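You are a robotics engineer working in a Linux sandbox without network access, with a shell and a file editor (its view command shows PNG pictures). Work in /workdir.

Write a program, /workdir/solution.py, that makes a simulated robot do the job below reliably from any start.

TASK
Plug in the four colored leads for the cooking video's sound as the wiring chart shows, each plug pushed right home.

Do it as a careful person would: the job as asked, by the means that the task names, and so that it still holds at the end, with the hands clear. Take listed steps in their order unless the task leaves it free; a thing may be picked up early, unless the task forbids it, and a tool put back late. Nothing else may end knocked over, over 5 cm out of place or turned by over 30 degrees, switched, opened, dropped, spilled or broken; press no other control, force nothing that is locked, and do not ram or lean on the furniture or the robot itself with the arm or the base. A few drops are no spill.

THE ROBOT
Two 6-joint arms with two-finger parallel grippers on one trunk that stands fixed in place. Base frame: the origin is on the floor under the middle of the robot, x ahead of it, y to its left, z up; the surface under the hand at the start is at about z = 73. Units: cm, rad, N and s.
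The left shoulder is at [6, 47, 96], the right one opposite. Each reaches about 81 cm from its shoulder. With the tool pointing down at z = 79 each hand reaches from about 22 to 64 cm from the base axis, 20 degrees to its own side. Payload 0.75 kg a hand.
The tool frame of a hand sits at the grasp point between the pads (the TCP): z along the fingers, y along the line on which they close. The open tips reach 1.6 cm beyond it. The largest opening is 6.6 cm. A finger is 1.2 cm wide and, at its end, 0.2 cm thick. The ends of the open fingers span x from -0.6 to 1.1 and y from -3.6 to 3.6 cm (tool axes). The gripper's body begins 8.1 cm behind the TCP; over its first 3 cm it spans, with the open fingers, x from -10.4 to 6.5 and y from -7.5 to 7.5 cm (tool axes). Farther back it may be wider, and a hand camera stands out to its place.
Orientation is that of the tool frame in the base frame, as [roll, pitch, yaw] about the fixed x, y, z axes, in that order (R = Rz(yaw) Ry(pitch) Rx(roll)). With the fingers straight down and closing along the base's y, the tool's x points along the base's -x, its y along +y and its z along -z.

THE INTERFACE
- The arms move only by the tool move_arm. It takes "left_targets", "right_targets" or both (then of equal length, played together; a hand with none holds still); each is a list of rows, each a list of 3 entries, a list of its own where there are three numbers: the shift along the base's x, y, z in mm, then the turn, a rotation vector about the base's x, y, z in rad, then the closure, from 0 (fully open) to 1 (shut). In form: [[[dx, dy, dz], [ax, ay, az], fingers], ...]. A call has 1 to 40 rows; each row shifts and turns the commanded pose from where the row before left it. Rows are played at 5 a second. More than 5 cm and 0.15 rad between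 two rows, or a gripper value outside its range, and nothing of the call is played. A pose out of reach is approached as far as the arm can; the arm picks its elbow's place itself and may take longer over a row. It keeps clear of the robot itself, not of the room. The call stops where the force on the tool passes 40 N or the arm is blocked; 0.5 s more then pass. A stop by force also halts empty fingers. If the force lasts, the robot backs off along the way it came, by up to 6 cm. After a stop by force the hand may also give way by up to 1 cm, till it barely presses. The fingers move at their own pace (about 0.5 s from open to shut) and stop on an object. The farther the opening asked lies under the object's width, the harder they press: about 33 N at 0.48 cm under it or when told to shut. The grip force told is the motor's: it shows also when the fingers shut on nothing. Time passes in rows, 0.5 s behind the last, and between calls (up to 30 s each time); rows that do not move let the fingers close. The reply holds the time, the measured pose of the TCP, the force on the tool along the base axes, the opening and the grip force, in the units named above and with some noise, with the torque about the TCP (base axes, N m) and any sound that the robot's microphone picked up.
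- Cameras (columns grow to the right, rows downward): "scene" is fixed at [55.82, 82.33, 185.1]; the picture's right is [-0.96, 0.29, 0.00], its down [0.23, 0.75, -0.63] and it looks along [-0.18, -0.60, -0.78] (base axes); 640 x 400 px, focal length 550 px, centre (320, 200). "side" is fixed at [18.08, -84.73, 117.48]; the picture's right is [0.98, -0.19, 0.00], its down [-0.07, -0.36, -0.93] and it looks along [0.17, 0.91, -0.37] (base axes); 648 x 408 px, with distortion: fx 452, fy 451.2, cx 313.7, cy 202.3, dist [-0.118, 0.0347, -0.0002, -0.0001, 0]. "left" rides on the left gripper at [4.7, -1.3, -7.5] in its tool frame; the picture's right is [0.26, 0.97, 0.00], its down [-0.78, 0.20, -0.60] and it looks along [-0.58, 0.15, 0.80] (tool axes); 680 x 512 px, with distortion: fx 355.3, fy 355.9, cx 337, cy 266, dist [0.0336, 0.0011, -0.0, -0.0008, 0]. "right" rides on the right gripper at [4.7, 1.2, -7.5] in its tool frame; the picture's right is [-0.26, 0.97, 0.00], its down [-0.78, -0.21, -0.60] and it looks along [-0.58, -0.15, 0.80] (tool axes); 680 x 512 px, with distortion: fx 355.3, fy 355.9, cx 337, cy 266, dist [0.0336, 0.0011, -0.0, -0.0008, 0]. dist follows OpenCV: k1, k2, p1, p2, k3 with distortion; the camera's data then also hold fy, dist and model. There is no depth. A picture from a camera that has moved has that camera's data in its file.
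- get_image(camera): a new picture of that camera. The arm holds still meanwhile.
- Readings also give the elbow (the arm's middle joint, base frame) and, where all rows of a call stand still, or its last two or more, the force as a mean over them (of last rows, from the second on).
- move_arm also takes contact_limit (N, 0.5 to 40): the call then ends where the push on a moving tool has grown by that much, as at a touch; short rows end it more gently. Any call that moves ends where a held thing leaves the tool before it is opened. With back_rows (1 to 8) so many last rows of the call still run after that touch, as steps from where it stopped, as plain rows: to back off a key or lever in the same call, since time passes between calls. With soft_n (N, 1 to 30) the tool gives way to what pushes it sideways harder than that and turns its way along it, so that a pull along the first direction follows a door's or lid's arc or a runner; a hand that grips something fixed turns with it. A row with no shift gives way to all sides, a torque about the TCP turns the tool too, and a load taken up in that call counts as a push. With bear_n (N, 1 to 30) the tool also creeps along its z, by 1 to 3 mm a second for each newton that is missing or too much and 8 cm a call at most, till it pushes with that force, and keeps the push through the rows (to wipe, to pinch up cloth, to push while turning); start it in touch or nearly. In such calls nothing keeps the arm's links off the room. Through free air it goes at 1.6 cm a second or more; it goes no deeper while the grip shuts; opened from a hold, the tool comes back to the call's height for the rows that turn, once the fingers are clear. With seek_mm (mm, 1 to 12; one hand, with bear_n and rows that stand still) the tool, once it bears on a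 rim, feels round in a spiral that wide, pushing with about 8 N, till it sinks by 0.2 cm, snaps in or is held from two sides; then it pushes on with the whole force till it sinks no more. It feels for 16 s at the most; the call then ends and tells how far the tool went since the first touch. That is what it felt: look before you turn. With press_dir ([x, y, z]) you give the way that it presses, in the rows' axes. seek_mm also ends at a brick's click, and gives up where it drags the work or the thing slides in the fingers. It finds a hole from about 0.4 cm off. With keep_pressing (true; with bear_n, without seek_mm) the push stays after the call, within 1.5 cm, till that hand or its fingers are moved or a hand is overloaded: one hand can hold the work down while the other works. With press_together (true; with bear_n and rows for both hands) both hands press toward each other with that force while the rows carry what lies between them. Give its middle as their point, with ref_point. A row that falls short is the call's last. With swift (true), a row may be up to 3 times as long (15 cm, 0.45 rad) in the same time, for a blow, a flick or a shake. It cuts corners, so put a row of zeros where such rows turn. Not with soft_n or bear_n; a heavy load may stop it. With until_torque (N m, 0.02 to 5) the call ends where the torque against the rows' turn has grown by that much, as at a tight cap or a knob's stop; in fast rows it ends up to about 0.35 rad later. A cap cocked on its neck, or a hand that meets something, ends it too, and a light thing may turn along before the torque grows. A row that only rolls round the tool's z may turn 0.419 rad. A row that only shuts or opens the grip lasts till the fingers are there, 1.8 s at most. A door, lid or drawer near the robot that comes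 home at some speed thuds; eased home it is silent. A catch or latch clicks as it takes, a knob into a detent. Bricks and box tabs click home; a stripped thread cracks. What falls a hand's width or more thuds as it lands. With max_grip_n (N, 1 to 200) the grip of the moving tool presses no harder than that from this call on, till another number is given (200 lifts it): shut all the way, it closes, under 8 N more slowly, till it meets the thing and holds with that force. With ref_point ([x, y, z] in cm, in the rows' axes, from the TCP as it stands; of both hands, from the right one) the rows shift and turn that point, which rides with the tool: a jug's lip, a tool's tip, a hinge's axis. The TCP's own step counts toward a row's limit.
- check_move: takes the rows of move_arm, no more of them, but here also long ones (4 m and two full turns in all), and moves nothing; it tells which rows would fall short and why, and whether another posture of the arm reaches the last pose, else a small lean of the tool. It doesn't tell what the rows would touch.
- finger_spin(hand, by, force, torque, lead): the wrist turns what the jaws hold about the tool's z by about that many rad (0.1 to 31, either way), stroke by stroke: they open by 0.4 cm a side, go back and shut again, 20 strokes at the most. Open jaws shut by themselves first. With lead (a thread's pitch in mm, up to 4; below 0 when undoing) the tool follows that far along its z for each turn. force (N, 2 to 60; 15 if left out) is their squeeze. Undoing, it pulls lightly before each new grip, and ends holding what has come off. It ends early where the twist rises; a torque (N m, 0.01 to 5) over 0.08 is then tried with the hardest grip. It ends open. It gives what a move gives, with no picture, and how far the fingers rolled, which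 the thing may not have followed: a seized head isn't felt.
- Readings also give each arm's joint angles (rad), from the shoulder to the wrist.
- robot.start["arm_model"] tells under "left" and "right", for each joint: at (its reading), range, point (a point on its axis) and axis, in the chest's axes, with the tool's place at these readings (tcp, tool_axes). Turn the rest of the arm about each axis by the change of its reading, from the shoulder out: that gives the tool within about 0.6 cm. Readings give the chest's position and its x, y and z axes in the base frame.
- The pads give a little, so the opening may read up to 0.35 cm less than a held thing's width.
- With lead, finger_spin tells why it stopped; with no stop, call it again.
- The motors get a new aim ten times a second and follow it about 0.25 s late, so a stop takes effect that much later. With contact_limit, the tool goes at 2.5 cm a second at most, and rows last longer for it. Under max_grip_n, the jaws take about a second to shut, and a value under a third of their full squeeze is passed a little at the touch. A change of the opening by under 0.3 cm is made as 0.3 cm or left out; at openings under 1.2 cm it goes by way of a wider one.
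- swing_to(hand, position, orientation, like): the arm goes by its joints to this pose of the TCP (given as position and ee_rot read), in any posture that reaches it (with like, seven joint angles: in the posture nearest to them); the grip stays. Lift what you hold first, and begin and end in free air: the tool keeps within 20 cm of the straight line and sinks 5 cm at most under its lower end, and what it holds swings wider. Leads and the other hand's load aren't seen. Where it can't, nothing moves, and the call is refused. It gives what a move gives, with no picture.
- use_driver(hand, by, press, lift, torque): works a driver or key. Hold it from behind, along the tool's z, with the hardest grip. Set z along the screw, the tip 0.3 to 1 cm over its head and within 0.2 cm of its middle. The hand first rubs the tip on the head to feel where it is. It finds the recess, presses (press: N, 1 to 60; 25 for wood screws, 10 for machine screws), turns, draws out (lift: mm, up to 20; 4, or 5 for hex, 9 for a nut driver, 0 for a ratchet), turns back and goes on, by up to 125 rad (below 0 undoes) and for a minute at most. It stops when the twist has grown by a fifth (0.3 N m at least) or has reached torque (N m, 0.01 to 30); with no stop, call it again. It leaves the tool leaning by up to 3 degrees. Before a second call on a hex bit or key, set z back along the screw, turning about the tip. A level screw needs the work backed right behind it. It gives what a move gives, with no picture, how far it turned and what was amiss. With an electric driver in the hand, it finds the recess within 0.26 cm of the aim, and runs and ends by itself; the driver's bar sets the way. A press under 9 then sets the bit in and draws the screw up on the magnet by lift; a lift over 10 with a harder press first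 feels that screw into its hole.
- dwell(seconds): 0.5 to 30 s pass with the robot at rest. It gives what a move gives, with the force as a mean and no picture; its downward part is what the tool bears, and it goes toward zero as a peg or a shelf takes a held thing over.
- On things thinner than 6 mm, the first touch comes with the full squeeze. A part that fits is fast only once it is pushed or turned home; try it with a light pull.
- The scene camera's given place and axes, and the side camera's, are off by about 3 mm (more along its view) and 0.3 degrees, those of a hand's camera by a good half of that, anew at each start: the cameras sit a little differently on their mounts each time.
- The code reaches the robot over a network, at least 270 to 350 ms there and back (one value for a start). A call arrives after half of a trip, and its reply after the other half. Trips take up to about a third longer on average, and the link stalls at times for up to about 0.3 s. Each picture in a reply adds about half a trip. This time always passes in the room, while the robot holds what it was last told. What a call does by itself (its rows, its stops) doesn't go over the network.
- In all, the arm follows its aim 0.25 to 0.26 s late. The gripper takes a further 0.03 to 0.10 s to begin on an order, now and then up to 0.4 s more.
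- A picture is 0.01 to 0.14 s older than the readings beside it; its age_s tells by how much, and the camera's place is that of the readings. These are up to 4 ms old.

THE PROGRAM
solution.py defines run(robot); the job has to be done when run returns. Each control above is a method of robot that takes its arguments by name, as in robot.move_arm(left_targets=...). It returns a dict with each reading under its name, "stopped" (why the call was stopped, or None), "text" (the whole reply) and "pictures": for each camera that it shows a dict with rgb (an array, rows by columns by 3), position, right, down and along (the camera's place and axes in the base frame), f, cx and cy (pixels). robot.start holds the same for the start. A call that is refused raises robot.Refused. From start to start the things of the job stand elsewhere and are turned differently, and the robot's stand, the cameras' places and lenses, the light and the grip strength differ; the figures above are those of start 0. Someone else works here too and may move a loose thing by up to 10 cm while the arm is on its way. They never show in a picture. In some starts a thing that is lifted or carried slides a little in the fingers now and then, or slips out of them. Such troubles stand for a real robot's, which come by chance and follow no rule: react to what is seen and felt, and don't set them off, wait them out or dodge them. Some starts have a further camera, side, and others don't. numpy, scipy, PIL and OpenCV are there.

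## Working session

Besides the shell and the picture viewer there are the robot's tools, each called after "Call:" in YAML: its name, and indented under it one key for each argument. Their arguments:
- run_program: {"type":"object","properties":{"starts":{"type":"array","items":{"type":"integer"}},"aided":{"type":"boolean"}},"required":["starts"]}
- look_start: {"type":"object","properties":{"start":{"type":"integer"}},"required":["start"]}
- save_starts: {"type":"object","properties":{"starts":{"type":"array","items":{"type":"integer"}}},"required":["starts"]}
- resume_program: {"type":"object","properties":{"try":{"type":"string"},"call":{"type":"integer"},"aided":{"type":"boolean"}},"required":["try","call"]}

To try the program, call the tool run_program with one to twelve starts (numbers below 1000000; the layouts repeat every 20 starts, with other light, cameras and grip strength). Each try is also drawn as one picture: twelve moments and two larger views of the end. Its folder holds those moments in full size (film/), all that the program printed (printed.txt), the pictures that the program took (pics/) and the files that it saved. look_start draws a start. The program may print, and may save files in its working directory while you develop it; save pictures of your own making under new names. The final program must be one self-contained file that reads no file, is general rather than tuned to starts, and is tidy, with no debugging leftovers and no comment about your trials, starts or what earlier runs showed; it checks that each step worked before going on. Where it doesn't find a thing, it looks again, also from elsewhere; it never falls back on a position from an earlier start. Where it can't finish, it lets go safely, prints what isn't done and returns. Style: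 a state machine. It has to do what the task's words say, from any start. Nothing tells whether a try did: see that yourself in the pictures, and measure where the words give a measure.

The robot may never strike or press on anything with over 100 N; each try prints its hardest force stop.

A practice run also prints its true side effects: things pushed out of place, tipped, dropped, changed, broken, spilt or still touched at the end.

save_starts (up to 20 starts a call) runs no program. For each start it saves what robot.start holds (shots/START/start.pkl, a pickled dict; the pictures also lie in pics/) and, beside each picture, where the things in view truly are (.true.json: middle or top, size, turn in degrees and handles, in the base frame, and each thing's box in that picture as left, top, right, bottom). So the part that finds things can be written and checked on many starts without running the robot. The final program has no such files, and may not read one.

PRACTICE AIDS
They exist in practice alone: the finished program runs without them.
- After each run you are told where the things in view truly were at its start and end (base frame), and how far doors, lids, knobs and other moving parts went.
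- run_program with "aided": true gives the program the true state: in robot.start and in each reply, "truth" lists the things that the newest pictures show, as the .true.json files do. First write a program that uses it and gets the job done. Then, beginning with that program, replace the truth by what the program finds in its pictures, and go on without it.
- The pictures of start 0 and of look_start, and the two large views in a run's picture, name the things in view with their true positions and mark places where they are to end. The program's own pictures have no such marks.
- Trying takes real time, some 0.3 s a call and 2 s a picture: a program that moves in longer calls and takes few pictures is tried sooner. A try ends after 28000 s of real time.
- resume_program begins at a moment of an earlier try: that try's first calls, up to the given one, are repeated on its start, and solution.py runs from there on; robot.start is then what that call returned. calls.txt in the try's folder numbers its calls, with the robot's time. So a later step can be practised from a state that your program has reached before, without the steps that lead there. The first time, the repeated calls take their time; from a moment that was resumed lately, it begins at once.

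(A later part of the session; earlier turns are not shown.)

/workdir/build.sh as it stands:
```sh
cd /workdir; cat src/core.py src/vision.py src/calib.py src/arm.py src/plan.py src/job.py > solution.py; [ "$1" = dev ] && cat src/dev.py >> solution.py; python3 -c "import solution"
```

```bash
cd /workdir && cat src/vision.py src/calib.py src/dev.py src/e2.py
```

```text
def colour_margins(smooth):
    """By how much each pixel has each colour (above 0: it has it), with the wooden top as the reference."""
    logs = np.log(smooth + 8)
    chroma = logs[..., ::2] - logs[..., 1:2]
    few, wood = chroma[::4, ::4], WOOD
    for _ in range(4):
        near = np.linalg.norm(few - wood, axis=2) < 0.17
        if near.sum() > 200:
            wood = np.median(few[near], 0)
    unclipped = np.clip((250 - smooth[..., 1:2]) / 20, 0, 1)
    red, blue = np.moveaxis(chroma - np.clip(wood - WOOD, -0.15, 0.15) * unclipped, 2, 0)
    brightness = float(np.median(smooth[::4, ::4, 0][near])) if near.any() else 120.0
    light = smooth.max(2)
    glare = light / min(1.4 * brightness, 220) - 1

    def either(plain, pale):
        return np.maximum(np.min(plain, 0), np.min(pale + [glare], 0))

    return {
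        "red": either([red + 0.9 * blue - 0.3, red - 0.25], [red + 2 * blue, red - 0.13]),
        "blue": either([blue - red - 0.35], [blue - red - 0.28]),
        "green": either([-red - 0.15, -blue - 0.1], [-red - 0.08, -blue - 0.05, blue - 2 * red]),
        "yellow": either([-blue - 0.7 * red - 0.42, red + 0.2], [-blue - 3 * red, -blue - 0.2, red + 0.1]),
        "orange": np.minimum(red - 0.45, -blue - 0.3),
        "black": 0.55 - light / brightness,
    }


def sample(image, pixels):
    grid = np.asarray(pixels, np.float32)
    values = cv2.remap(image, grid.reshape(len(grid), -1, 2), None, cv2.INTER_LINEAR, borderMode=cv2.BORDER_CONSTANT)
    return values.reshape(grid.shape[:-1] + image.shape[2:])


class View:
    """A picture of a hand's camera, free of distortion, with its pose in the bench frame."""

    def __init__(self, picture, mount, gap):
        self.f = picture["f"]
        self.K = np.array([[self.f, 0, picture["cx"]], [0, picture.get("fy", self.f), picture["cy"]], [0, 0, 1.0]])
        distortion = np.asarray(picture.get("dist", np.zeros(5)), float)
        self.rgb = cv2.undistort(picture["rgb"], self.K, distortion)
        self.smooth = cv2.GaussianBlur(self.rgb.astype(np.float32), (0, 0), 0.8)
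        self.margins = colour_margins(self.smooth)
        self.inside = cv2.erode(cv2.undistort(np.ones(self.rgb.shape[:2], np.float32), self.K, distortion), np.ones((7, 7)), borderValue=0)
        self.free = self.inside.copy()
        for side in (1, -1):
            cv2.fillConvexPoly(self.free, cv2.convexHull(self.project(finger(side, gap), mount).astype(np.int32)), 0)
        self.pose = self.tool = self.q = None
        self.sockets, self.plugs = [], {}

    def has(self, colour):
        return np.clip(0.5 + self.margins[colour] / 0.2, 0, 1)

    def tinged(self, colour):
        return np.clip(1 + self.margins[colour] / 0.22, 0, 1)

    def others(self, colour):
        """Where the picture shows the colour of another lead."""
        return np.any([self.margins[other] > 0 for other in WIRING if other != colour], 0).astype(np.uint8)

    def project(self, points, pose=None):
        local = apply(inverse(self.pose if pose is None else pose), points) @ self.K.T
        return local[..., :2] / np.maximum(local[..., 2:], 0.5)

    def mask(self, *bodies):
        """The pixels that these convex bodies, each given by its corners, take up."""
        mask = np.zeros(self.free.shape, np.uint8)
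        for body in bodies:
            cv2.fillConvexPoly(mask, cv2.convexHull(self.project(body).astype(np.int32)), 1)
        return mask > 0

    def depth(self, points):
        return apply(inverse(self.pose), points)[..., 2]

    def shows(self, points):
        """Whether each point lies in the picture and clear of the fingers."""
        return sample(self.free, self.project(np.reshape(points, (-1, 3)))).ravel() > 0.9

    def on_level(self, pixels, z):
        rays = np.c_[pixels, np.ones(len(pixels))] @ np.linalg.inv(self.K).T @ self.pose[:3, :3].T
        return self.pose[:3, 3] + rays * ((z - self.pose[2, 3]) / np.minimum(rays[:, 2:], -1e-3))


class Plug:
    """The shape of a lead's plugs.  Plug frame: origin in the body's middle, x toward the pin."""

    LYING = [1.0, 1.0, 0.1, 0.02, 0.04, 0.3]
    ASKEW = [1.0, 0.3, 0.3, 0.4, 0.12, 0.2]
    HELD = [0.5, 0.3, 0.3, 0.02, 0.15, 0.015]
    SEATED = [1.0, 0.15, 0.05, 0.3, 0.02, 0.02]

    def __init__(self, colour, width, pin, pin_width):
        self.colour, self.width, self.pin = colour, width, pin
        half, radius = np.array([3.0, width, width]) / 2, 0.31
        self.tip = np.array([half[0] + pin, 0, 0])
        ball = corners(*[(0, 0.45, 1)] * 3)
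        ball = ball[ball.max(1) == 1]
        ball /= np.linalg.norm(ball, axis=1, keepdims=True)
        signs = corners(*[(-1, 1)] * 3)
        angles = np.arange(16) * np.pi / 8
        circle = np.c_[0 * angles, np.cos(angles), np.sin(angles)]
        self.box = (half - radius / 3) * signs
        self.parts = [((half - radius + radius * ball) * signs[:, None]).reshape(-1, 3),
                      np.r_[circle * 0.42 - [half[0], 0, 0], circle * 0.29 - [half[0] + 1, 0, 0]],
                      np.r_[circle * pin_width / 2 + [half[0], 0, 0], circle * pin_width / 2 + self.tip]]

    def outline(self, view, pose, held):
        """Points on the visible outlines of body (0), black sleeve (1) and pin (2), their normals and parts."""
        hulls, rows = [], []
        for part in self.parts:
            pixels = view.project(apply(pose, part)).astype(np.float32)
            order = cv2.convexHull(pixels, returnPoints=False).ravel()
            hulls.append((part[np.r_[order, order[0]]], pixels[np.r_[order, order[0]]]))
        eye = apply(inverse(pose), view.pose[:3, 3])
        covers = [1, None, 0] if eye[0] < 0 else [2, 0, None]
        for k, ((points, pixels), cover) in enumerate(zip(hulls, covers)):
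            steps = np.diff(pixels, axis=0)
            lengths = np.linalg.norm(steps, axis=1) + 1e-6
            along = np.r_[0, np.cumsum(lengths)]
            s = np.arange(0, along[-1], max(1.5, along[-1] / 120, view.f / view.depth(pose[:3, 3]) / 14))
            i = np.searchsorted(along, s, "right") - 1
            t = ((s - along[i]) / lengths[i])[:, None]
            on, normals = points[i] + t * (points[i + 1] - points[i]), (steps / lengths[:, None])[i, ::-1] * [1, -1]
            seen = np.array([cover is None or cv2.pointPolygonTest(hulls[cover][1], tuple(pixel), True) < -1.5
                             for pixel in (pixels[i] + t * steps[i]).tolist()])
            if held and k == 0:
                seen &= (on[:, 1] * np.sign(eye[1]) < 0.3) | (np.abs(on[:, 0]) > 1.17)
            rows.append(np.c_[on, normals, np.full(len(s), k)][seen])
        rows = np.concatenate(rows)
        return rows[:, :3], rows[:, 3:5], rows[:, 5].astype(int)

    def edge_strengths(self, view, pixels, normals, parts, reach):
        """Along each normal: the offsets, the slope of the picture, and how like the part's edge it is."""
        steps = np.arange(-reach - 2, reach + 2.1, 0.5)
        lines = pixels[:, None] + steps[:, None] * normals[:, None]
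        colours, own, black = (sample(image, lines) for image in (view.smooth, view.tinged(self.colour), view.tinged("black")))
        slope = np.linalg.norm(colours[:, 5:-3] - colours[:, 3:-5], axis=2)
        gates = np.stack([own[:, :-8] * (1 - 0.6 * own[:, 8:]),
                          black[:, :-8] * (colours[:, 8:].max(2) > colours[:, :-8].max(2)),
                          np.full(slope.shape, 0.6 if reach <= 3 else 0.0)])
        return steps[4:-4], slope, slope * gates[parts, np.arange(len(parts))]

    def refine(self, view, pose, expected, spread, reaches=(7, 5, 4, 3, 3)):
        """Fit the outline, tied to the expected pose by spread (cm and rad, plug axes): pose, share that fits."""
        stiffness = np.diag(1 / np.asarray(spread, float) ** 2)
        nudges = [frame(rot(d[3:]), d[:3]) for d in np.eye(6) * 1e-3]
        for reach in reaches:
            points, normals, parts = self.outline(view, pose, spread is self.HELD)
            pixels = view.project(apply(pose, points))
            steps, slope, strength = self.edge_strengths(view, pixels, normals, parts, reach)
            strength = strength[:, 1:-1] * (slope[:, 1:-1] >= np.maximum(slope[:, :-2], slope[:, 2:]))
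            rows, best = np.arange(len(parts)), np.argmax(strength * np.exp(-(steps[1:-1] / reach) ** 2), 1)
            before, top, after = (slope[rows, best + k] for k in range(3))
            offset = steps[1 + best] + 0.25 * np.clip((after - before) / np.maximum(2 * top - before - after, 1e-3), -1, 1)
            clear = np.clip((strength[rows, best] - 1.5) / 6, 0, 1)
            J = np.array([((view.project(apply(pose @ n, points)) - pixels) * normals).sum(1) for n in nudges]).T / 1e-3
            pull, d = difference(np.eye(4), inverse(pose) @ expected), np.zeros(6)
            for _ in range(5):
                weights = 0.5 * clear / (1 + ((offset - J @ d) / (reach / 2.5)) ** 2) ** 2
                d = np.linalg.solve(J.T * weights @ J + stiffness, J.T @ (weights * offset) + stiffness @ pull)
            pose = pose @ frame(rot(d[3:]), d[:3])
        seen = (parts < 2) & (sample(view.others(self.colour), pixels - 3 * normals).ravel() == 0)
        fits = seen & (np.abs(offset - J @ d) < 1.5) & (clear > 0.2)
        return pose, fits.sum() / max(seen.sum(), 0.7 * np.sum(parts < 2))

    def near(self, view, expected, spread):
        """The plug near an expected pose, held or seated, from where it may have slid or tipped: pose, share that fits."""
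        held, span = spread is self.HELD, 45
        pitches = np.radians(range(-35, 36, 5)) if held else [0.0]
        slope_x, slope_y = (cv2.Sobel(view.smooth, cv2.CV_32F, k, 1 - k) / 8 for k in (1, 0))
        maps = {}
        for k in range(16):
            n = np.array([np.cos(k * np.pi / 8), np.sin(k * np.pi / 8)], np.float32)
            edge = cv2.dilate(np.minimum(np.linalg.norm(slope_x * n[0] + slope_y * n[1], axis=2) / 14, 1), np.ones((3, 3)))
            for part, colour in enumerate((self.colour, "black")):
                inner = cv2.warpAffine(view.tinged(colour), np.c_[np.eye(2), 3 * n], edge.shape[::-1])
                maps[part, k] = np.pad(edge * inner, 2 * span)
        guesses, ray = [], expected[:3, 3] - view.pose[:3, 3]
        for pitch in pitches:
            for farther in (-0.05, 0.0, 0.05):
                pose = shifted(expected @ frame(rot([0, pitch, 0])), farther * ray)
                points, normals, parts = self.outline(view, pose, held)
                pixels = np.clip(np.round(view.project(apply(pose, points))), -span, np.add(view.free.shape[::-1], span - 1)).astype(int) + span
                ways = np.round(np.arctan2(normals[:, 1], normals[:, 0]) / (np.pi / 8)).astype(int) % 16
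                score = np.mean([maps[part, way][v:v + 2 * span + 1, u:u + 2 * span + 1]
                                 for (u, v), way, part in zip(pixels, ways, parts) if part < 2], 0)
                _, top, _, (u, v) = cv2.minMaxLoc(score)
                shift = view.pose[:3, :2] @ [u - span, v - span] * view.depth(pose[:3, 3]) / view.f
                guesses.append((top, shifted(pose, shift)))
        guesses.sort(key=lambda guess: -guess[0])
        return max((self.refine(view, pose, expected, spread, (5, 4, 3, 3, 3)) for _, pose in guesses[:4]), key=lambda fit: fit[1])

    def likeness(self, view, poses):
        """For each pose, how well the colours in the picture suit a plug there (1 at best)."""
        probes = np.r_[self.box, [[-1.9, 0, 0], [-2.2, 0, 0], [-3.0, 0, 0]]]
        pixels = view.project(probes @ np.swapaxes(poses[:, :3, :3], 1, 2) + poses[:, None, :3, 3])
        box, middle = pixels[:, :8], pixels[:, :8].mean(1, keepdims=True)
        angles = np.arange(16) * np.pi / 8
        outline = np.take_along_axis(box, np.argmax(box @ [np.cos(angles), np.sin(angles)], 1)[..., None], 1)
        sides = np.roll(outline, -1, 1) - outline
        weights = np.linalg.norm(sides, axis=2)
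        weights = np.tile(weights / weights.sum(1, keepdims=True) / 3, 3)
        rim = np.concatenate([outline + k * sides for k in (0.17, 0.5, 0.83)], 1) - middle
        own = view.has(self.colour)
        inside, crossed, around = ((weights * np.mean([sample(image, middle + k * rim) for k in scales], 0)).sum(1) for image, scales in
                                   ((own, (0.4, 0.8)), (np.float32(view.others(self.colour)), (0.4, 0.8)), (own, (1.25,))))
        body = inside + 0.5 * np.minimum(crossed, inside) - around
        sleeve = sample(view.has("black") * (1 - own) * view.free, pixels[:, 8:10]).mean(1)
        return 0.75 * body + 0.17 * sleeve + 0.08 * sample(own, pixels[:, 10:])[:, 0]

    def leads_around(self, view, pose):
        """Where the picture shows any lead or plug but this one."""
        itself = view.mask(apply(pose, self.box + np.sign(self.box) * 0.35), apply(pose, corners((-5.0, -1.5), (-0.6, 0.6), (-0.7, 0.4))))
        own = (view.margins[self.colour] > 0) & ~itself
        return cv2.morphologyEx(own | view.others(self.colour), cv2.MORPH_OPEN, np.ones((5, 5))).astype(np.float32)

    def snagged(self, view, pose):
        """Whether another lead runs over the held plug."""
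        others = cv2.morphologyEx(view.others(self.colour) & (view.margins["orange"] < 0), cv2.MORPH_OPEN, np.ones((5, 5)))
        parts = self.box, corners((1.5, self.tip[0]), (-0.3, 0.3), (-0.3, 0.3))
        on, around = (others[view.mask(*[apply(pose, part + margin * np.sign(part)) for part in parts])].sum()
                      * (view.depth(pose[:3, 3]) / view.f) ** 2 for margin in (0, 0.45))
        return on > 0.15 and around > 0.85

    def on_bench(self, view):
        """The plugs that lie on the bench in this view: pairs of a pose and whether it is seen whole and fits."""
        own = cv2.morphologyEx((view.margins[self.colour] > 0).astype(np.uint8), cv2.MORPH_OPEN, np.ones((3, 3)))
        mask = cv2.morphologyEx(own | view.others(self.colour), cv2.MORPH_CLOSE, np.ones((5, 5)))
        inset = cv2.distanceTransform(mask & cv2.dilate(own, np.ones((19, 19))), cv2.DIST_L2, 5)
        rows, columns = np.nonzero(inset > 2.5)
        places = view.on_level(np.c_[columns, rows], self.width / 2)
        inset = inset[rows, columns] * view.depth(places) / view.f
        places = places[(inset > 0.45) & (inset < 1.8) & (np.abs(places[:, :2] - [-21, -10]) < [21, 52]).all(1)]
        places = np.unique(np.round(places[:, :2] / 0.3), axis=0)[:1000] * 0.3
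        if not len(places):
            return []
        headings = np.array([frame(rot([0, 0, a]), [0, 0, self.width / 2]) for a in np.radians(range(0, 360, 12))])
        poses = np.tile(headings, (len(places), 1, 1))
        poses[:, :2, 3] = np.repeat(places, len(headings), 0)
        scores, found = self.likeness(view, poses), []
        while scores.max() > 0.5 and len(found) < 4:
            best = poses[np.argmax(scores)]
            nearby = (np.abs(apply(inverse(best), poses[:, :3, 3])[:, :2]) < [2.8, 1.2]).all(1)
            opposite = poses[np.argmax(scores * nearby * (poses[:, :3, 0] @ best[:3, 0] < -0.7))]
            on_edge = frame(rot([np.pi / 4, 0, 0]), [0, 0, 0.2 * self.width])
            fits = []
            for guess, spread in ((best, self.LYING), (best @ on_edge, self.ASKEW), (opposite, self.LYING), (opposite @ on_edge, self.ASKEW)):
                pose, share = self.refine(view, guess, guess, spread)
                fits.append((share - 0.04 * len(fits), pose))
                if share > 0.65:
                    break
            share, pose = max(fits, key=lambda fit: fit[0])
            pose = pose if share > 0.5 else best
            body = view.project(apply(pose, lattice((-1.3, 1.3), (-0.45, 0.45), (0, 0), step=0.15)))
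            coloured, crossed = sample(own, body).mean(), sample(view.others(self.colour), body).mean()
            around = view.project(apply(pose, corners((-2.6, 2.6), (-2.2, 2.2), (0,))))
            whole = view.shows(apply(pose, [[-2.6, 0, 0], [0, 0, 0], [2.2, 0, 0]])).all() and sample(view.inside, around).min() > 0.9
            if coloured > 0.5 or (share > 0.7 and coloured > 0.3):
                found.append((pose, share > 0.6 and scores.max() > 0.55 and coloured + crossed > 0.88 and whole))
            scores[nearby] = 0
        return found


PLUGS = {plug.colour: plug for plug in (Plug("red", 1.5, 3.0, 0.58), Plug("blue", 1.5, 3.0, 0.58),
                                        Plug("green", 1.3, 1.4, 0.3), Plug("yellow", 1.3, 1.0, 0.45))}


def find_rings(rgb):
    """Bright rings with a dark hole: rows of column, row, mean diameter."""
    zoom = 2
    grey = cv2.resize(cv2.GaussianBlur(rgb.min(2), (0, 0), 0.5), None, fx=zoom, fy=zoom, interpolation=cv2.INTER_CUBIC)
    hits = []
    for level in range(44, 236, 10):
        contours, tree = cv2.findContours((grey > level).astype(np.uint8), cv2.RETR_CCOMP, cv2.CHAIN_APPROX_NONE)
        for contour, (_, _, child, parent) in zip(contours, tree[0] if contours else []):
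            if parent >= 0 or child < 0 or tree[0][child][0] >= 0 or not 40 < len(contour) < 450 or len(contours[child]) < 8:
                continue
            centre, axes, _ = cv2.fitEllipse(contour)
            hole, bore, _ = cv2.fitEllipse(contours[child])
            area, bore_share = np.pi / 4 * axes[0] * axes[1], bore[0] * bore[1] / (axes[0] * axes[1])
            if (abs(cv2.contourArea(contour) - area) < 0.025 * area and axes[0] > 0.35 * axes[1]
                    and np.hypot(*np.subtract(centre, hole)) < 0.1 * axes[0] + 0.5
                    and 0.03 < bore_share < 0.42):
                hits.append([*(np.add(centre, 0.5) / zoom - 0.5), np.sqrt(axes[0] * axes[1]) / zoom, bore_share])
    hits, rings = np.reshape(hits, (-1, 4)), []
    while len(hits):
        same = np.hypot(*(hits[:, :2] - hits[0, :2]).T) < 3
        if same.sum() >= 2 and np.median(hits[same, 3]) < 0.32:
            rings.append(np.median(hits[same, :3], 0))
        hits = hits[~same]
    return np.reshape(rings, (-1, 3))


def housing_colour(view, ring):
    angles = np.arange(12) * np.pi / 6
    around = ring[:2] + 0.85 * ring[2] * np.c_[np.cos(angles), np.sin(angles)]
    return next((colour for colour in ("red", "blue", "orange") if np.median(sample(view.margins[colour], around)) > 0), "grey")


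class Calibration:
    """Kalman filter on the socket rings: where the bench is, and how both arms' readings err."""

    def __init__(self):
        self.x = np.zeros(42)
        self.x[:3] = [-51.0, -9.0, -73.0]
        arm = [0.5] * 3 + [0.005] * 3 + [0.015, 0.012, 0.012, 0.05, 0.04, 0.04] + [0.17] * 3 + [0.004] * 3
        self.P = np.diag(np.array([5.0, 10.0, 0.2, 0.002, 0.002, 0.06] + arm + arm) ** 2)

    def poses(self, arm, q, x=None):
        """Tool and camera in the bench frame, and the camera's derivative by the state."""
        x = self.x if x is None else x
        own = x[arm.slot]
        bench = frame(rot(x[3:6]), x[:3])
        base = bench @ shifted(turn_about(arm.shoulder, own[3:6]), own[:3])
        tool, axes, points = arm.forward(q + own[6:12], base)
        camera = tool @ arm.mount @ frame(rot(own[15:]), own[12:15])
        c, eye, zero = camera[:3, 3], np.eye(3), np.zeros((3, 3))

        def turning(axes, points):
            return np.r_[np.cross(axes, c - points).T, axes.T]

        G = np.zeros((6, len(x)))
        G[:, :6] = np.c_[np.r_[eye, zero], turning(eye, x[:3])]
        G[:, arm.slot] = np.c_[np.r_[eye, zero], turning(eye, points[1]), turning(axes, points),
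                               np.r_[camera[:3, :3], zero], np.r_[zero, camera[:3, :3]]]
        return tool, camera, G

    def base(self, arm):
        own = self.x[arm.slot]
        return frame(rot(self.x[3:6]), self.x[:3]) @ shifted(turn_about(arm.shoulder, own[3:6]), own[:3])

    JITTER = np.diag(np.array([0.04] * 3 + [0.0012] * 3) ** 2)

    @staticmethod
    def pixel_slopes(view, camera, points):
        centre = view.project(points, camera)
        moved = [frame(rot(d[3:]) @ camera[:3, :3], camera[:3, 3] + d[:3]) for d in np.eye(6) * 1e-4]
        return centre.ravel(), np.array([(view.project(points, m) - centre).ravel() for m in moved]).T / 1e-4

    def solve(self, arm, q, view, points, pixels):
        """The state that these rings lead to: misfit, state, covariance, camera pose."""
        x = self.x
        for _ in range(4):
            _, camera, G = self.poses(arm, q, x)
            expected, C = self.pixel_slopes(view, camera, points)
            H = C @ G
            S = H @ self.P @ H.T + C @ self.JITTER @ C.T + 0.3 ** 2 * np.eye(len(H))
            surprise = pixels.ravel() - expected + H @ (x - self.x)
            weighted = np.linalg.solve(S, surprise)
            x = self.x + self.P @ H.T @ weighted
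        d = self.JITTER @ C.T @ weighted
        camera = self.poses(arm, q, x)[1]
        camera = frame(rot(d[3:]) @ camera[:3, :3], camera[:3, 3] + d[:3])
        return surprise @ weighted, x, self.P - self.P @ H.T @ np.linalg.solve(S, H @ self.P), camera

    def observe(self, arm, view):
        """Tell which ring is which, learn from them, and correct the view's pose.  Gives the sockets seen."""
        rings = find_rings(view.rgb)
        housings = [housing_colour(view, ring) for ring in rings]
        _, camera, G = self.poses(arm, view.q)
        expected, C = self.pixel_slopes(view, camera, RINGS)
        doubt = C @ (G @ self.P @ G.T + self.JITTER) @ C.T + np.eye(len(C))
        pairs = []
        for i, j in np.ndindex(len(rings), len(RINGS)):
            rows = slice(2 * j, 2 * j + 2)
            off = rings[i, :2] - expected[rows]
            if off @ np.linalg.solve(doubt[rows, rows], off) < 40:
                pairs.append((i, j))

        def judge(chosen):
            seen, named = np.array(chosen).T
            misfit, x, P, camera = self.solve(arm, view.q, view, RINGS[named], rings[seen, :2])
            centres = view.project(RINGS[named], camera)
            spans = np.stack([view.project(RINGS[named] + d, camera) - centres for d in np.eye(3)[1:] * 0.01], 1)
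            sizes = np.sqrt(np.abs(np.linalg.det(spans))) * 100 * RING_WIDTHS[named]
            odd = sum(housings[i] != HOUSINGS[j] for i, j in chosen) + 2 * np.sum(np.abs(rings[seen, 2] / sizes - 1) > 0.17)
            return 12 * (len(chosen) - odd) - misfit / 2, dict(chosen), x, P, camera

        readings = []
        for seed in pairs:
            if any(reading[1].get(seed[0]) == seed[1] for reading in readings):
                continue
            reading = judge([seed])
            untried = list(pairs) if reading[0] > -6 else []
            while True:
                centres = view.project(RINGS, reading[4])
                misses = {(i, j): np.linalg.norm(rings[i, :2] - centres[j]) / rings[i, 2] for i, j in untried
                          if i not in reading[1] and j not in reading[1].values()}
                if min(misses.values(), default=9) > 1.5:
                    break
                pair = min(misses, key=misses.get)
                untried.remove(pair)
                reading = max(reading, judge([*reading[1].items(), pair]), key=lambda r: r[0])
            readings.append(reading)
        readings.sort(key=lambda r: -r[0])
        if not readings:
            return []
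        score, names, x, P, camera = readings[0]
        rivals = [r[0] for r in readings if any(names.get(i, j) != j for i, j in r[1].items())]
        lone_guess = len(names) == 1 and np.diag(doubt).reshape(-1, 2)[list(names.values())].mean() > 400
        if score < max(rivals + [0]) + 4 or lone_guess:
            return []
        self.x, self.P = x, P
        view.tool, view.pose = self.poses(arm, view.q)[0], camera
        return [list(SOCKETS)[j] for j in names.values()]


import pickle, builtins
np.set_printoptions(suppress=True, linewidth=200, precision=2)
_n = [0]; _views = []; _moves = []; _log = open('log.txt', 'w'); _calls = [0]; _t = [0]; _inpush = [0]
def L(*a):
    _log.write(f'[{_n[0]} c{_calls[0]} t{_t[0]:.0f}] ' + ' '.join(str(x) for x in a) + '\n'); _log.flush()
def print(*a):
    L('!!', *a)
    if 'Not done' in a[0]: builtins.print(a[0][-25:])
def wrap(cls, name):
    def deco(f):
        old = getattr(cls, name)
        def new(self, *a, **k): return f(old, self, *a, **k)
        new.__name__ = name
        setattr(cls, name, new)
    return deco
@wrap(Arm, 'look')
def _(old, self):
    v = old(self); _n[0] += 1; _calls[0] += 1
    _views.append((self.name, v.pose, v.tool, self.gap, None, v.sockets))
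    pickle.dump(_views, open('views.pkl', 'wb'))
    return v
@wrap(Arm, 'read')
def _(old, self, r):
    old(self, r); _t[0] = r['time_s']; self.reply = r; self.wrench = np.r_[r[self.name + '_wrist_force'], r[self.name + '_ft_torque']]
    if r is self.robot.start: return
    _calls[0] += 1
    if r['stopped'] and 'sank' not in r['stopped'] and not (_inpush[0] and '40 N' in r['stopped']): L('   stop', r['stopped'][:100])
    for k in r:
        if 'out of reach' in k: L('   REACH', r[k][:110])
    if r.get('heard') and r['heard'] != 'snap': L('   heard', r['heard'])
@wrap(Arm, 'move')
def _(old, self, *g, **k):
    q0, s0 = self.q.copy(), self.slack.copy(); old(self, *g, **k)
    _moves.append((self.name, q0, s0, self.joints_for(g[-1], self.q)[0], self.q.copy(), self.slack.copy(), len(g), self.gap, self.wrench, self.bias.copy()))
_press = []
@wrap(Arm, 'press')
def _(old, self, goal, point, force, rocking=0):
    s = old(self, goal, point, force, rocking)
    if force[0]: _press.append('%d:%.2f(%d,%d,%d)%s' % (force[0], J[0].plug.pin - J[0].tip[0], *-self.wrench[:3], '*' * self.snapped + 'S' * bool(s)))
    return s
_ways_in = ways_in
def ways_in(*a):
    r = _ways_in(*a)
    if r[1] or any(r[0][0]): L('   way in', r[0][:2], bool(r[1]))
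    return r
@wrap(Plug, 'snagged')
def _(old, self, *a):
    r = old(self, *a)
    if r: L('   SNAGGED')
    return r
@wrap(Arm, 'unwind')
def _(old, self):
    q = self.q; old(self); L('   UNWIND', q, self.q, self.stuck)
@wrap(Arm, 'seek')
def _(old, self, r):
    t0, c = J[0].tip, _calls[0]; old(self, r); L('   seek from', t0, 'to', J[0].tip, 'calls', _calls[0] - c)
@wrap(Job, 'push')
def _(old, self):
    p0, t0 = self.arm.pose, self.tip; _press.clear(); _inpush[0] = 1; r = old(self); _inpush[0] = 0
    L('   push', *_press, 'to', self.tip); return r
@wrap(Job, 'enter')
def _(old, self):
    t0 = self.tip; r = old(self)
    if r != self.push: L('   MISS from', t0, 'to', self.tip)
    return r
J = []
@wrap(Job, 'run')
def _(old, self):
    J.append(self); old(self); pickle.dump(_moves, open('moves.pkl', 'wb')); L('end', self.setbacks.values())
@wrap(Job, 'measure_grip')
def _(old, self, view, *a):
    ok = old(self, view, *a)
    L('   grip', ok > 0.7, self.grip[:3, 3], 'pitch %.1f' % np.degrees(rotvec(attitude(self.tilt) @ self.grip[:3, :3])[1]), 'share %.2f' % _share[0], 'ring', self.socket in view.sockets, 'gap', self.arm.gap, 'tip', self.tip)
    return ok
_share = [0]
@wrap(Plug, 'near')
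def _(old, self, *a):
    r = old(self, *a); _share[0] = r[1]; return r
@wrap(Job, 'short_of_home')
def _(old, self, view, socket):
    s = old(self, view, socket); L('   short', socket, s if s is None else round(s, 2), 'share %.2f' % _share[0]); return s
@wrap(Job, 'approach')
def _(old, self):
    L(self.socket, self.arm.name, 'tilt', self.tilt, 'at', self.lying[:3, 3].round(1), round(heading(self.lying)), '' if self.place is None else ('->', self.place[:2, 3], heading(self.place), 'TUG' * (self.socket in self.awkward) + 'ROOM' * (self.spot is not None)))
    return old(self)
@wrap(Job, 'align')
def _(old, self):
    L('  align roll', self.roll); return old(self)
@wrap(Job, 'regrip')
def _(old, self):
    print('regrip', self.socket); return old(self)
_states = {}
def _snapshot(job):
    d = {k: v for k, v in job.__dict__.items() if k not in ('strains', 'view', 'calibration', 'arms', 'arm', 'plug', 'seats')}
    return pickle.dumps((d, job.calibration.__dict__, [{k: v for k, v in a.__dict__.items() if k not in ('robot', 'calibration', 'reply')} for a in job.arms],
                         job.arm and job.arms.index(job.arm), job.plug and job.plug.colour, {s: (job.arms.index(v[0]),) + tuple(v[1:]) for s, v in job.seats.items()}))
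def _restore(robot, blob):
    d, c, arms, arm, plug, seats = pickle.loads(blob)
    job = Job.__new__(Job); job.shifted = set(); job.spot = None; job.__dict__.update(d); job.calibration = Calibration(); job.calibration.__dict__.update(c); job.arms = []
    for a in arms:
        b = Arm.__new__(Arm); b.stuck = False; b.__dict__.update(a); b.robot, b.calibration = robot, job.calibration; job.arms.append(b)
    job.arm = job.arms[arm or 0]; job.plug = PLUGS.get(plug); job.strains = {}; job.seats = {s: (job.arms[v[0]],) + tuple(v[1:]) for s, v in seats.items()}
    if job.plug: job.strains = insert_strains(job.arms, job.plug, job.socket, job.boxes)
    return job
for _name in ('choose', 'approach', 'carry', 'align', 'enter', 'push', 'verify', 'recover'):
    @wrap(Job, _name)
    def _(old, self, name=_name):
        _states[_calls[0], name] = _snapshot(self); pickle.dump(_states, open('states.pkl', 'wb')); return old(self)
def experiment(job):
    target, state = job.socket, job.approach
    for _ in range(24):
        try: state = state()
        except Setback as s:
            print(job.socket, s); state = job.recover
        if target in job.home: break
    _log.flush(); builtins.print(''.join(l[:100].rstrip() + '\n' for l in open('log.txt') if 'seek' not in l and 'align' not in l and 'grip True' not in l))
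```

Call:
resume_program:
  try: "030_start24"
  call: 242

```text
start 24: the program ran to its end; ended at 529 s after 32 calls; force stops 0; side effects: none; picture: runs/032_start24/film.png
truly, at the start (base frame, cm): red lead middle [28.2, 29.8, 73.3]; red plug middle [36.1, 39.7, 73.7], turned -57.0 degrees; red plug middle [40.4, 33.0, 73.7], turned -57.0 degrees; blue lead middle [28.4, 8.4, 73.3]; blue plug middle [38.5, 15.4, 73.7], turned -73.0 degrees; blue plug middle [41.2, 7.9, 73.7], turned -74.0 degrees; green lead middle [27.3, -10.8, 73.4]; green plug middle [37.7, -4.1, 73.6], turned -74.0 degrees; green plug middle [38.8, -11.8, 73.7], turned -82.0 degrees; yellow lead middle [29.0, -18.0, 73.3]; yellow plug middle [40.6, -15.7, 73.6], turned -98.0 degrees; yellow plug middle [39.5, -23.6, 73.6], turned -98.0 degrees; mixer line knob middle [52.0, 0.9, 81.4], turned to 0.0 degrees (shut 0.0, open 270.0); mixer phones knob middle [52.0, 4.9, 81.4], turned to 0.0 degrees (shut 0.0, open 270.0); second mixer knob middle [52.0, 8.8, 81.4], turned to 0.0 degrees (shut 0.0, open 270.0); first mixer knob middle [52.0, 12.8, 81.4], turned to 0.0 degrees (shut 0.0, open 270.0)
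truly, at the end (base frame, cm): red lead middle [35.5, 24.5, 74.7]; red plug middle [47.3, 35.0, 77.6], turned -90.0 degrees; red plug middle [47.3, 14.0, 77.6], turned -90.0 degrees; blue lead middle [35.3, 16.6, 74.8]; blue plug middle [47.3, 24.0, 77.6], turned -90.0 degrees; blue plug middle [47.3, 9.0, 77.6], turned -90.0 degrees; green lead middle [36.0, -8.3, 74.9]; green plug middle [46.5, -1.0, 77.6], turned -90.0 degrees; green plug middle [46.5, -15.3, 77.6], turned -91.0 degrees; yellow lead middle [35.6, -18.2, 74.8]; yellow plug middle [46.3, -6.0, 77.6], turned -90.0 degrees; yellow plug middle [46.3, -29.7, 77.6], turned -91.0 degrees; mixer line knob middle [52.0, 0.9, 81.4], turned to 0.0 degrees (shut 0.0, open 270.0); mixer phones knob middle [52.0, 4.9, 81.4], turned to 0.0 degrees (shut 0.0, open 270.0); second mixer knob middle [52.0, 8.8, 81.4], turned to 0.0 degrees (shut 0.0, open 270.0); first mixer knob middle [52.0, 12.8, 81.4], turned to 0.0 degrees (shut 0.0, open 270.0)
truly, parts that move: mixer line knob turns from 0 (shut) to 270 (open) degrees: 0 at the start, 0 to 0 on the way, 0 at the end; mixer phones knob turns from 0 (shut) to 270 (open) degrees: 0 at the start, 0 to 0 on the way, 0 at the end; second mixer knob turns from 0 (shut) to 270 (open) degrees: 0 at the start, 0 to 0 on the way, 0 at the end; first mixer knob turns from 0 (shut) to 270 (open) degrees: 0 at the start, 0 to 0 on the way, 0 at the end
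[0 c242 t0] mixer POWER right tilt 29 at [ -7.1 -29.7   0.7] -8
[2 c246 t480]    way in [(1, 1.5), (2, 1.5)] True
[5 c270 t524]    push 8:-0.00(11,2,-1)* to [ 0.99  0.02 -0.03]
[6 c274 t529]    short mixer POWER -0.0 share 0.79
```

```bash
cd /workdir && sh build.sh dev && cp -r src src_032 && wc -l solution.py
```

```text
1445 solution.py
```

Call:
run_program:
  starts: [38,39,44,41,37,27]

```text
start 38: the program ran to its end; ended at 594 s after 294 calls; force stops 0; side effects: none; picture: runs/033_start38/film.png
truly, at the start (base frame, cm): red lead middle [31.6, 27.5, 73.3]; red plug middle [40.3, 36.8, 73.7], turned -61.0 degrees; red plug middle [44.1, 29.8, 73.7], turned -61.0 degrees; blue lead middle [33.2, 3.0, 73.3]; blue plug middle [45.7, 5.9, 73.7], turned -92.0 degrees; blue plug middle [45.1, -2.2, 73.7], turned -96.0 degrees; green lead middle [31.4, -11.1, 73.3]; green plug middle [42.6, -6.4, 73.7], turned -83.0 degrees; green plug middle [43.1, -14.5, 73.6], turned -89.0 degrees; yellow lead middle [32.3, -40.4, 73.3]; yellow plug middle [39.1, -30.8, 73.6], turned -55.0 degrees; yellow plug middle [43.7, -37.3, 73.6], turned -55.0 degrees; first mixer knob middle [57.0, 7.8, 81.4], turned to 0.0 degrees (shut 0.0, open 270.0); second mixer knob middle [57.0, 3.8, 81.4], turned to 0.0 degrees (shut 0.0, open 270.0); mixer phones knob middle [57.0, -0.1, 81.4], turned to 0.0 degrees (shut 0.0, open 270.0); mixer line knob middle [57.0, -4.1, 81.4], turned to 0.0 degrees (shut 0.0, open 270.0)
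truly, at the end (base frame, cm): red lead middle [40.6, 19.1, 75.0]; red plug middle [52.3, 30.0, 77.6], turned -90.0 degrees; red plug middle [52.3, 9.0, 77.6], turned -90.0 degrees; blue lead middle [40.7, 9.7, 74.9]; blue plug middle [52.3, 19.0, 77.6], turned -90.0 degrees; blue plug middle [52.3, 4.0, 77.6], turned -90.0 degrees; green lead middle [40.8, -10.6, 74.9]; green plug middle [51.5, -6.0, 77.6], turned -90.0 degrees; green plug middle [51.5, -20.3, 77.6], turned -90.0 degrees; yellow lead middle [40.7, -22.7, 75.0]; yellow plug middle [51.3, -11.0, 77.6], turned -89.0 degrees; yellow plug middle [51.3, -34.7, 77.6], turned -91.0 degrees; bean jar middle [30.6, -52.5, 78.2], turned -107.0 degrees; bean jar middle [30.6, -61.5, 78.2], turned -90.0 degrees; bean jar middle [30.6, -70.5, 78.2], turned -73.0 degrees; vented sprouter lid middle [47.8, 61.2, 74.5], turned 1.0 degrees
truly, parts that move: first mixer knob turns from 0 (shut) to 270 (open) degrees: 0 at the start, 0 to 0 on the way, 0 at the end; second mixer knob turns from 0 (shut) to 270 (open) degrees: 0 at the start, 0 to 0 on the way, 0 at the end; mixer phones knob turns from 0 (shut) to 270 (open) degrees: 0 at the start, 0 to 0 on the way, 0 at the end; mixer line knob turns from 0 (shut) to 270 (open) degrees: 0 at the start, 0 to 0 on the way, 0 at the end

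start 39: the program ran to its end; ended at 625 s after 312 calls; force stops 0; side effects: none; picture: runs/033_start39/film.png
truly, at the start (base frame, cm): red lead middle [28.0, 37.6, 73.3]; red plug middle [38.8, 44.4, 73.7], turned -76.0 degrees; red plug middle [40.7, 36.6, 73.7], turned -76.0 degrees; blue lead middle [33.0, 9.4, 73.3]; blue plug middle [43.5, 16.2, 73.7], turned -72.0 degrees; blue plug middle [45.9, 8.6, 73.7], turned -72.0 degrees; green lead middle [27.9, -5.9, 73.3]; green plug middle [38.1, 0.6, 73.6], turned -77.0 degrees; green plug middle [39.9, -7.2, 73.6], turned -77.0 degrees; yellow lead middle [32.8, -25.1, 73.3]; yellow plug middle [41.2, -16.9, 73.6], turned -66.0 degrees; yellow plug middle [44.5, -24.2, 73.6], turned -66.0 degrees; mixer line knob middle [57.0, 5.9, 81.4], turned to 0.0 degrees (shut 0.0, open 270.0); mixer phones knob middle [57.0, 9.9, 81.4], turned to 0.0 degrees (shut 0.0, open 270.0); second mixer knob middle [57.0, 13.8, 81.4], turned to 0.0 degrees (shut 0.0, open 270.0); first mixer knob middle [57.0, 17.8, 81.4], turned to 0.0 degrees (shut 0.0, open 270.0)
truly, at the end (base frame, cm): red lead middle [40.5, 29.5, 75.1]; red plug middle [52.3, 40.0, 77.6], turned -90.0 degrees; red plug middle [52.3, 19.0, 77.6], turned -90.0 degrees; blue lead middle [40.4, 22.6, 74.9]; blue plug middle [52.3, 29.0, 77.6], turned -90.0 degrees; blue plug middle [52.3, 14.0, 77.6], turned -90.0 degrees; green lead middle [40.3, -3.0, 74.8]; green plug middle [51.5, 4.0, 77.6], turned -90.0 degrees; green plug middle [51.5, -10.3, 77.6], turned -90.0 degrees; yellow lead middle [40.7, -12.7, 75.1]; yellow plug middle [51.3, -1.0, 77.6], turned -90.0 degrees; yellow plug middle [51.3, -24.7, 77.6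], turned -90.0 degrees; bean jar middle [30.6, -42.5, 78.2], turned -107.0 degrees; bean jar middle [30.6, -51.5, 78.2], turned -90.0 degrees; bean jar middle [30.6, -60.5, 78.2], turned -73.0 degrees; jar rack middle [48.3, -55.0, 79.2], turned -90.0 degrees
truly, parts that move: mixer line knob turns from 0 (shut) to 270 (open) degrees: 0 at the start, 0 to 0 on the way, 0 at the end; mixer phones knob turns from 0 (shut) to 270 (open) degrees: 0 at the start, 0 to 0 on the way, 0 at the end; second mixer knob turns from 0 (shut) to 270 (open) degrees: 0 at the start, 0 to 0 on the way, 0 at the end; first mixer knob turns from 0 (shut) to 270 (open) degrees: 0 at the start, 0 to 0 on the way, 0 at the end

start 44: the program ran to its end; ended at 619 s after 314 calls; force stops 2, the hardest at 40 N; side effects: none; picture: runs/033_start44/film.png
truly, at the start (base frame, cm): red lead middle [28.1, 29.8, 73.3]; red plug middle [36.0, 39.8, 73.7], turned -57.0 degrees; red plug middle [40.4, 33.1, 73.7], turned -57.0 degrees; blue lead middle [28.3, 8.4, 73.3]; blue plug middle [38.5, 15.4, 73.7], turned -73.0 degrees; blue plug middle [41.2, 7.9, 73.7], turned -74.0 degrees; green lead middle [27.3, -10.7, 73.4]; green plug middle [37.7, -4.1, 73.6], turned -74.0 degrees; green plug middle [38.8, -11.7, 73.7], turned -82.0 degrees; yellow lead middle [29.0, -18.0, 73.3]; yellow plug middle [40.6, -15.7, 73.6], turned -98.0 degrees; yellow plug middle [39.5, -23.6, 73.6], turned -98.0 degrees; first mixer knob middle [52.0, 12.8, 81.4], turned to 0.0 degrees (shut 0.0, open 270.0); second mixer knob middle [52.0, 8.9, 81.4], turned to 0.0 degrees (shut 0.0, open 270.0); mixer phones knob middle [52.0, 4.9, 81.4], turned to 0.0 degrees (shut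 0.0, open 270.0); mixer line knob middle [52.0, 0.9, 81.4], turned to 0.0 degrees (shut 0.0, open 270.0)
truly, at the end (base frame, cm): red lead middle [35.5, 24.1, 74.8]; red plug middle [47.3, 35.0, 77.6], turned -91.0 degrees; red plug middle [47.3, 14.0, 77.6], turned -90.0 degrees; blue lead middle [35.3, 16.4, 74.8]; blue plug middle [47.3, 24.0, 77.6], turned -90.0 degrees; blue plug middle [47.3, 9.0, 77.6], turned -90.0 degrees; green lead middle [35.6, -7.9, 74.9]; green plug middle [46.5, -1.0, 77.6], turned -90.0 degrees; green plug middle [46.5, -15.3, 77.6], turned -90.0 degrees; yellow lead middle [35.7, -17.9, 75.1]; yellow plug middle [46.3, -6.0, 77.6], turned -90.0 degrees; yellow plug middle [46.3, -29.7, 77.6], turned -91.0 degrees; bean jar middle [25.6, -47.5, 78.2], turned -107.0 degrees; bean jar middle [25.6, -56.5, 78.2], turned -90.0 degrees; bean jar middle [25.6, -65.5, 78.2], turned -73.0 degrees; first mixer knob middle [52.0, 12.8, 81.4], turned to 0.0 degrees (shut 0.0, open 270.0)
truly, parts that move: first mixer knob turns from 0 (shut) to 270 (open) degrees: 0 at the start, 0 to 0 on the way, 0 at the end; second mixer knob turns from 0 (shut) to 270 (open) degrees: 0 at the start, 0 to 0 on the way, 0 at the end; mixer phones knob turns from 0 (shut) to 270 (open) degrees: 0 at the start, 0 to 0 on the way, 0 at the end; mixer line knob turns from 0 (shut) to 270 (open) degrees: 0 at the start, 0 to 0 on the way, 0 at the end

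start 41: the program ran to its end; ended at 684 s after 344 calls; force stops 6, the hardest at 40 N; side effects: none; picture: runs/033_start41/film.png
truly, at the start (base frame, cm): red lead middle [27.8, 18.5, 73.3]; red plug middle [39.5, 23.5, 73.7], turned -85.0 degrees; red plug middle [40.1, 15.5, 73.7], turned -85.0 degrees; blue lead middle [26.9, -7.7, 73.1]; blue plug middle [38.2, -0.2, 73.7], turned -66.0 degrees; blue plug middle [41.4, -7.5, 73.7], turned -66.0 degrees; green lead middle [28.4, -22.7, 73.3]; green plug middle [36.1, -13.4, 73.6], turned -60.0 degrees; green plug middle [40.1, -20.4, 73.6], turned -54.0 degrees; yellow lead middle [35.4, -37.5, 73.4]; yellow plug middle [42.7, -28.1, 73.6], turned -57.0 degrees; yellow plug middle [47.0, -34.9, 73.6], turned -58.0 degrees; first mixer knob middle [57.0, 2.8, 81.4], turned to 0.0 degrees (shut 0.0, open 270.0); second mixer knob middle [57.0, -1.2, 81.4], turned to 0.0 degrees (shut 0.0, open 270.0); mixer phones knob middle [57.0, -5.1, 81.4], turned to 0.0 degrees (shut 0.0, open 270.0); mixer line knob middle [57.0, -9.1, 81.4], turned to 0.0 degrees (shut 0.0, open 270.0)
truly, at the end (base frame, cm): red lead middle [40.6, 14.6, 74.8]; red plug middle [52.3, 25.0, 77.6], turned -90.0 degrees; red plug middle [52.3, 4.0, 77.6], turned -90.0 degrees; blue lead middle [39.2, 8.2, 75.2]; blue plug middle [52.3, 14.0, 77.6], turned -90.0 degrees; blue plug middle [52.3, -1.0, 77.6], turned -90.0 degrees; green lead middle [40.5, -17.9, 74.8]; green plug middle [51.5, -11.0, 77.6], turned -90.0 degrees; green plug middle [51.5, -25.3, 77.6], turned -90.0 degrees; yellow lead middle [40.6, -27.9, 75.0]; yellow plug middle [51.2, -16.0, 77.6], turned -90.0 degrees; yellow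 plug middle [51.2, -39.7, 77.6], turned -91.0 degrees; bean jar middle [30.6, -57.5, 78.2], turned -107.0 degrees; bean jar middle [30.6, -66.5, 78.2], turned -90.0 degrees; vented sprouter lid middle [47.8, 56.2, 74.5], turned 1.0 degrees; mixer line knob middle [57.0, -9.1, 81.4], turned to 0.0 degrees (shut 0.0, open 270.0)
truly, parts that move: first mixer knob turns from 0 (shut) to 270 (open) degrees: 0 at the start, 0 to 0 on the way, 0 at the end; second mixer knob turns from 0 (shut) to 270 (open) degrees: 0 at the start, 0 to 0 on the way, 0 at the end; mixer phones knob turns from 0 (shut) to 270 (open) degrees: 0 at the start, 0 to 0 on the way, 0 at the end; mixer line knob turns from 0 (shut) to 270 (open) degrees: 0 at the start, 0 to 0 on the way, 0 at the end

start 37: the program ran to its end; ended at 618 s after 312 calls; force stops 1, the hardest at 40 N; side effects: none; picture: runs/033_start37/film.png
truly, at the start (base frame, cm): red lead middle [33.2, 36.1, 73.3]; red plug middle [45.9, 36.4, 73.7], turned -107.0 degrees; red plug middle [43.6, 28.7, 73.7], turned -107.0 degrees; blue lead middle [31.7, 3.5, 73.3]; blue plug middle [41.9, 11.2, 73.7], turned -72.0 degrees; blue plug middle [44.3, 3.7, 73.7], turned -71.0 degrees; green lead middle [35.6, -10.6, 73.5]; green plug middle [46.6, -5.3, 73.6], turned -81.0 degrees; green plug middle [47.2, -13.4, 73.6], turned -84.0 degrees; yellow lead middle [32.6, -23.6, 73.3]; yellow plug middle [44.4, -23.2, 73.6], turned -109.0 degrees; yellow plug middle [41.9, -30.8, 73.6], turned -109.0 degrees; first mixer knob middle [57.0, 7.8, 81.4], turned to 0.0 degrees (shut 0.0, open 270.0); second mixer knob middle [57.0, 3.8, 81.4], turned to 0.0 degrees (shut 0.0, open 270.0);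 mixer phones knob middle [57.0, -0.1, 81.4], turned to 0.0 degrees (shut 0.0, open 270.0); mixer line knob middle [57.0, -4.1, 81.4], turned to 0.0 degrees (shut 0.0, open 270.0)
truly, at the end (base frame, cm): red lead middle [40.4, 19.4, 75.2]; red plug middle [52.3, 30.0, 77.6], turned -89.0 degrees; red plug middle [52.3, 9.0, 77.6], turned -90.0 degrees; blue lead middle [40.4, 11.7, 74.9]; blue plug middle [52.3, 19.0, 77.6], turned -90.0 degrees; blue plug middle [52.3, 4.0, 77.6], turned -90.0 degrees; green lead middle [41.5, -8.8, 75.3]; green plug middle [51.5, -6.0, 77.6], turned -90.0 degrees; green plug middle [51.5, -20.3, 77.6], turned -91.0 degrees; yellow lead middle [40.6, -24.0, 75.1]; yellow plug middle [51.3, -11.0, 77.6], turned -91.0 degrees; yellow plug middle [51.3, -34.7, 77.6], turned -90.0 degrees; bean jar middle [30.6, -52.5, 78.2], turned -107.0 degrees; bean jar middle [30.6, -61.5, 78.2], turned -90.0 degrees; bean jar middle [30.6, -70.5, 78.2], turned -73.0 degrees; vented sprouter lid middle [47.8, 61.2, 74.5], turned 1.0 degrees
truly, parts that move: first mixer knob turns from 0 (shut) to 270 (open) degrees: 0 at the start, 0 to 0 on the way, 0 at the end; second mixer knob turns from 0 (shut) to 270 (open) degrees: 0 at the start, 0 to 0 on the way, 0 at the end; mixer phones knob turns from 0 (shut) to 270 (open) degrees: 0 at the start, 0 to 0 on the way, 0 at the end; mixer line knob turns from 0 (shut) to 270 (open) degrees: 0 at the start, 0 to 0 on the way, 0 at the end

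start 27: the program ran to its end; ended at 800 s after 411 calls; force stops 6, the hardest at 40 N; side effects: none; picture: runs/033_start27/film.png
truly, at the start (base frame, cm): red lead middle [26.3, 16.9, 73.2]; red plug middle [35.4, 26.3, 73.7], turned -62.0 degrees; red plug middle [38.7, 18.4, 73.7], turned -64.0 degrees; blue lead middle [31.6, 3.6, 73.5]; blue plug middle [45.2, 4.0, 73.7], turned -104.0 degrees; blue plug middle [41.2, -2.7, 73.7], turned -102.0 degrees; green lead middle [33.6, -12.1, 73.4]; green plug middle [45.0, -8.4, 73.6], turned -95.0 degrees; green plug middle [45.0, -16.6, 73.6], turned -91.0 degrees; yellow lead middle [30.4, -27.1, 73.3]; yellow plug middle [41.7, -24.1, 73.6], turned -93.0 degrees; yellow plug middle [41.2, -31.9, 73.6], turned -95.0 degrees; mixer line knob middle [57.0, -4.1, 81.4], turned to 0.0 degrees (shut 0.0, open 270.0); mixer phones knob middle [57.0, -0.1, 81.4], turned to 0.0 degrees (shut 0.0, open 270.0); second mixer knob middle [57.0, 3.8, 81.4], turned to 0.0 degrees (shut 0.0, open 270.0); first mixer knob middle [57.0, 7.8, 81.4], turned to 0.0 degrees (shut 0.0, open 270.0)
truly, at the end (base frame, cm): red lead middle [40.4, 20.1, 74.9]; red plug middle [52.3, 30.0, 77.6], turned -90.0 degrees; red plug middle [52.3, 9.0, 77.6], turned -90.0 degrees; blue lead middle [42.8, 6.6, 75.6]; blue plug middle [52.3, 19.0, 77.6], turned -90.0 degrees; blue plug middle [52.3, 4.0, 77.6], turned -90.0 degrees; green lead middle [41.2, -9.4, 75.1]; green plug middle [51.5, -6.0, 77.6], turned -90.0 degrees; green plug middle [51.5, -20.3, 77.6], turned -91.0 degrees; yellow lead middle [40.7, -24.7, 75.3]; yellow plug middle [51.3, -11.0, 77.6], turned -90.0 degrees; yellow plug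 middle [51.3, -34.7, 77.6], turned -91.0 degrees; bean jar middle [30.6, -52.5, 78.2], turned -107.0 degrees; bean jar middle [30.6, -61.5, 78.2], turned -90.0 degrees; bean jar middle [30.6, -70.5, 78.2], turned -73.0 degrees; vented sprouter lid middle [47.8, 61.2, 74.5], turned 1.0 degrees
truly, parts that move: mixer line knob turns from 0 (shut) to 270 (open) degrees: 0 at the start, 0 to 0 on the way, 0 at the end; mixer phones knob turns from 0 (shut) to 270 (open) degrees: 0 at the start, 0 to 0 on the way, 0 at the end; second mixer knob turns from 0 (shut) to 270 (open) degrees: 0 at the start, 0 to 0 on the way, 0 at the end; first mixer knob turns from 0 (shut) to 270 (open) degrees: 0 at the start, 0 to 0 on the way, 0 at the end
```

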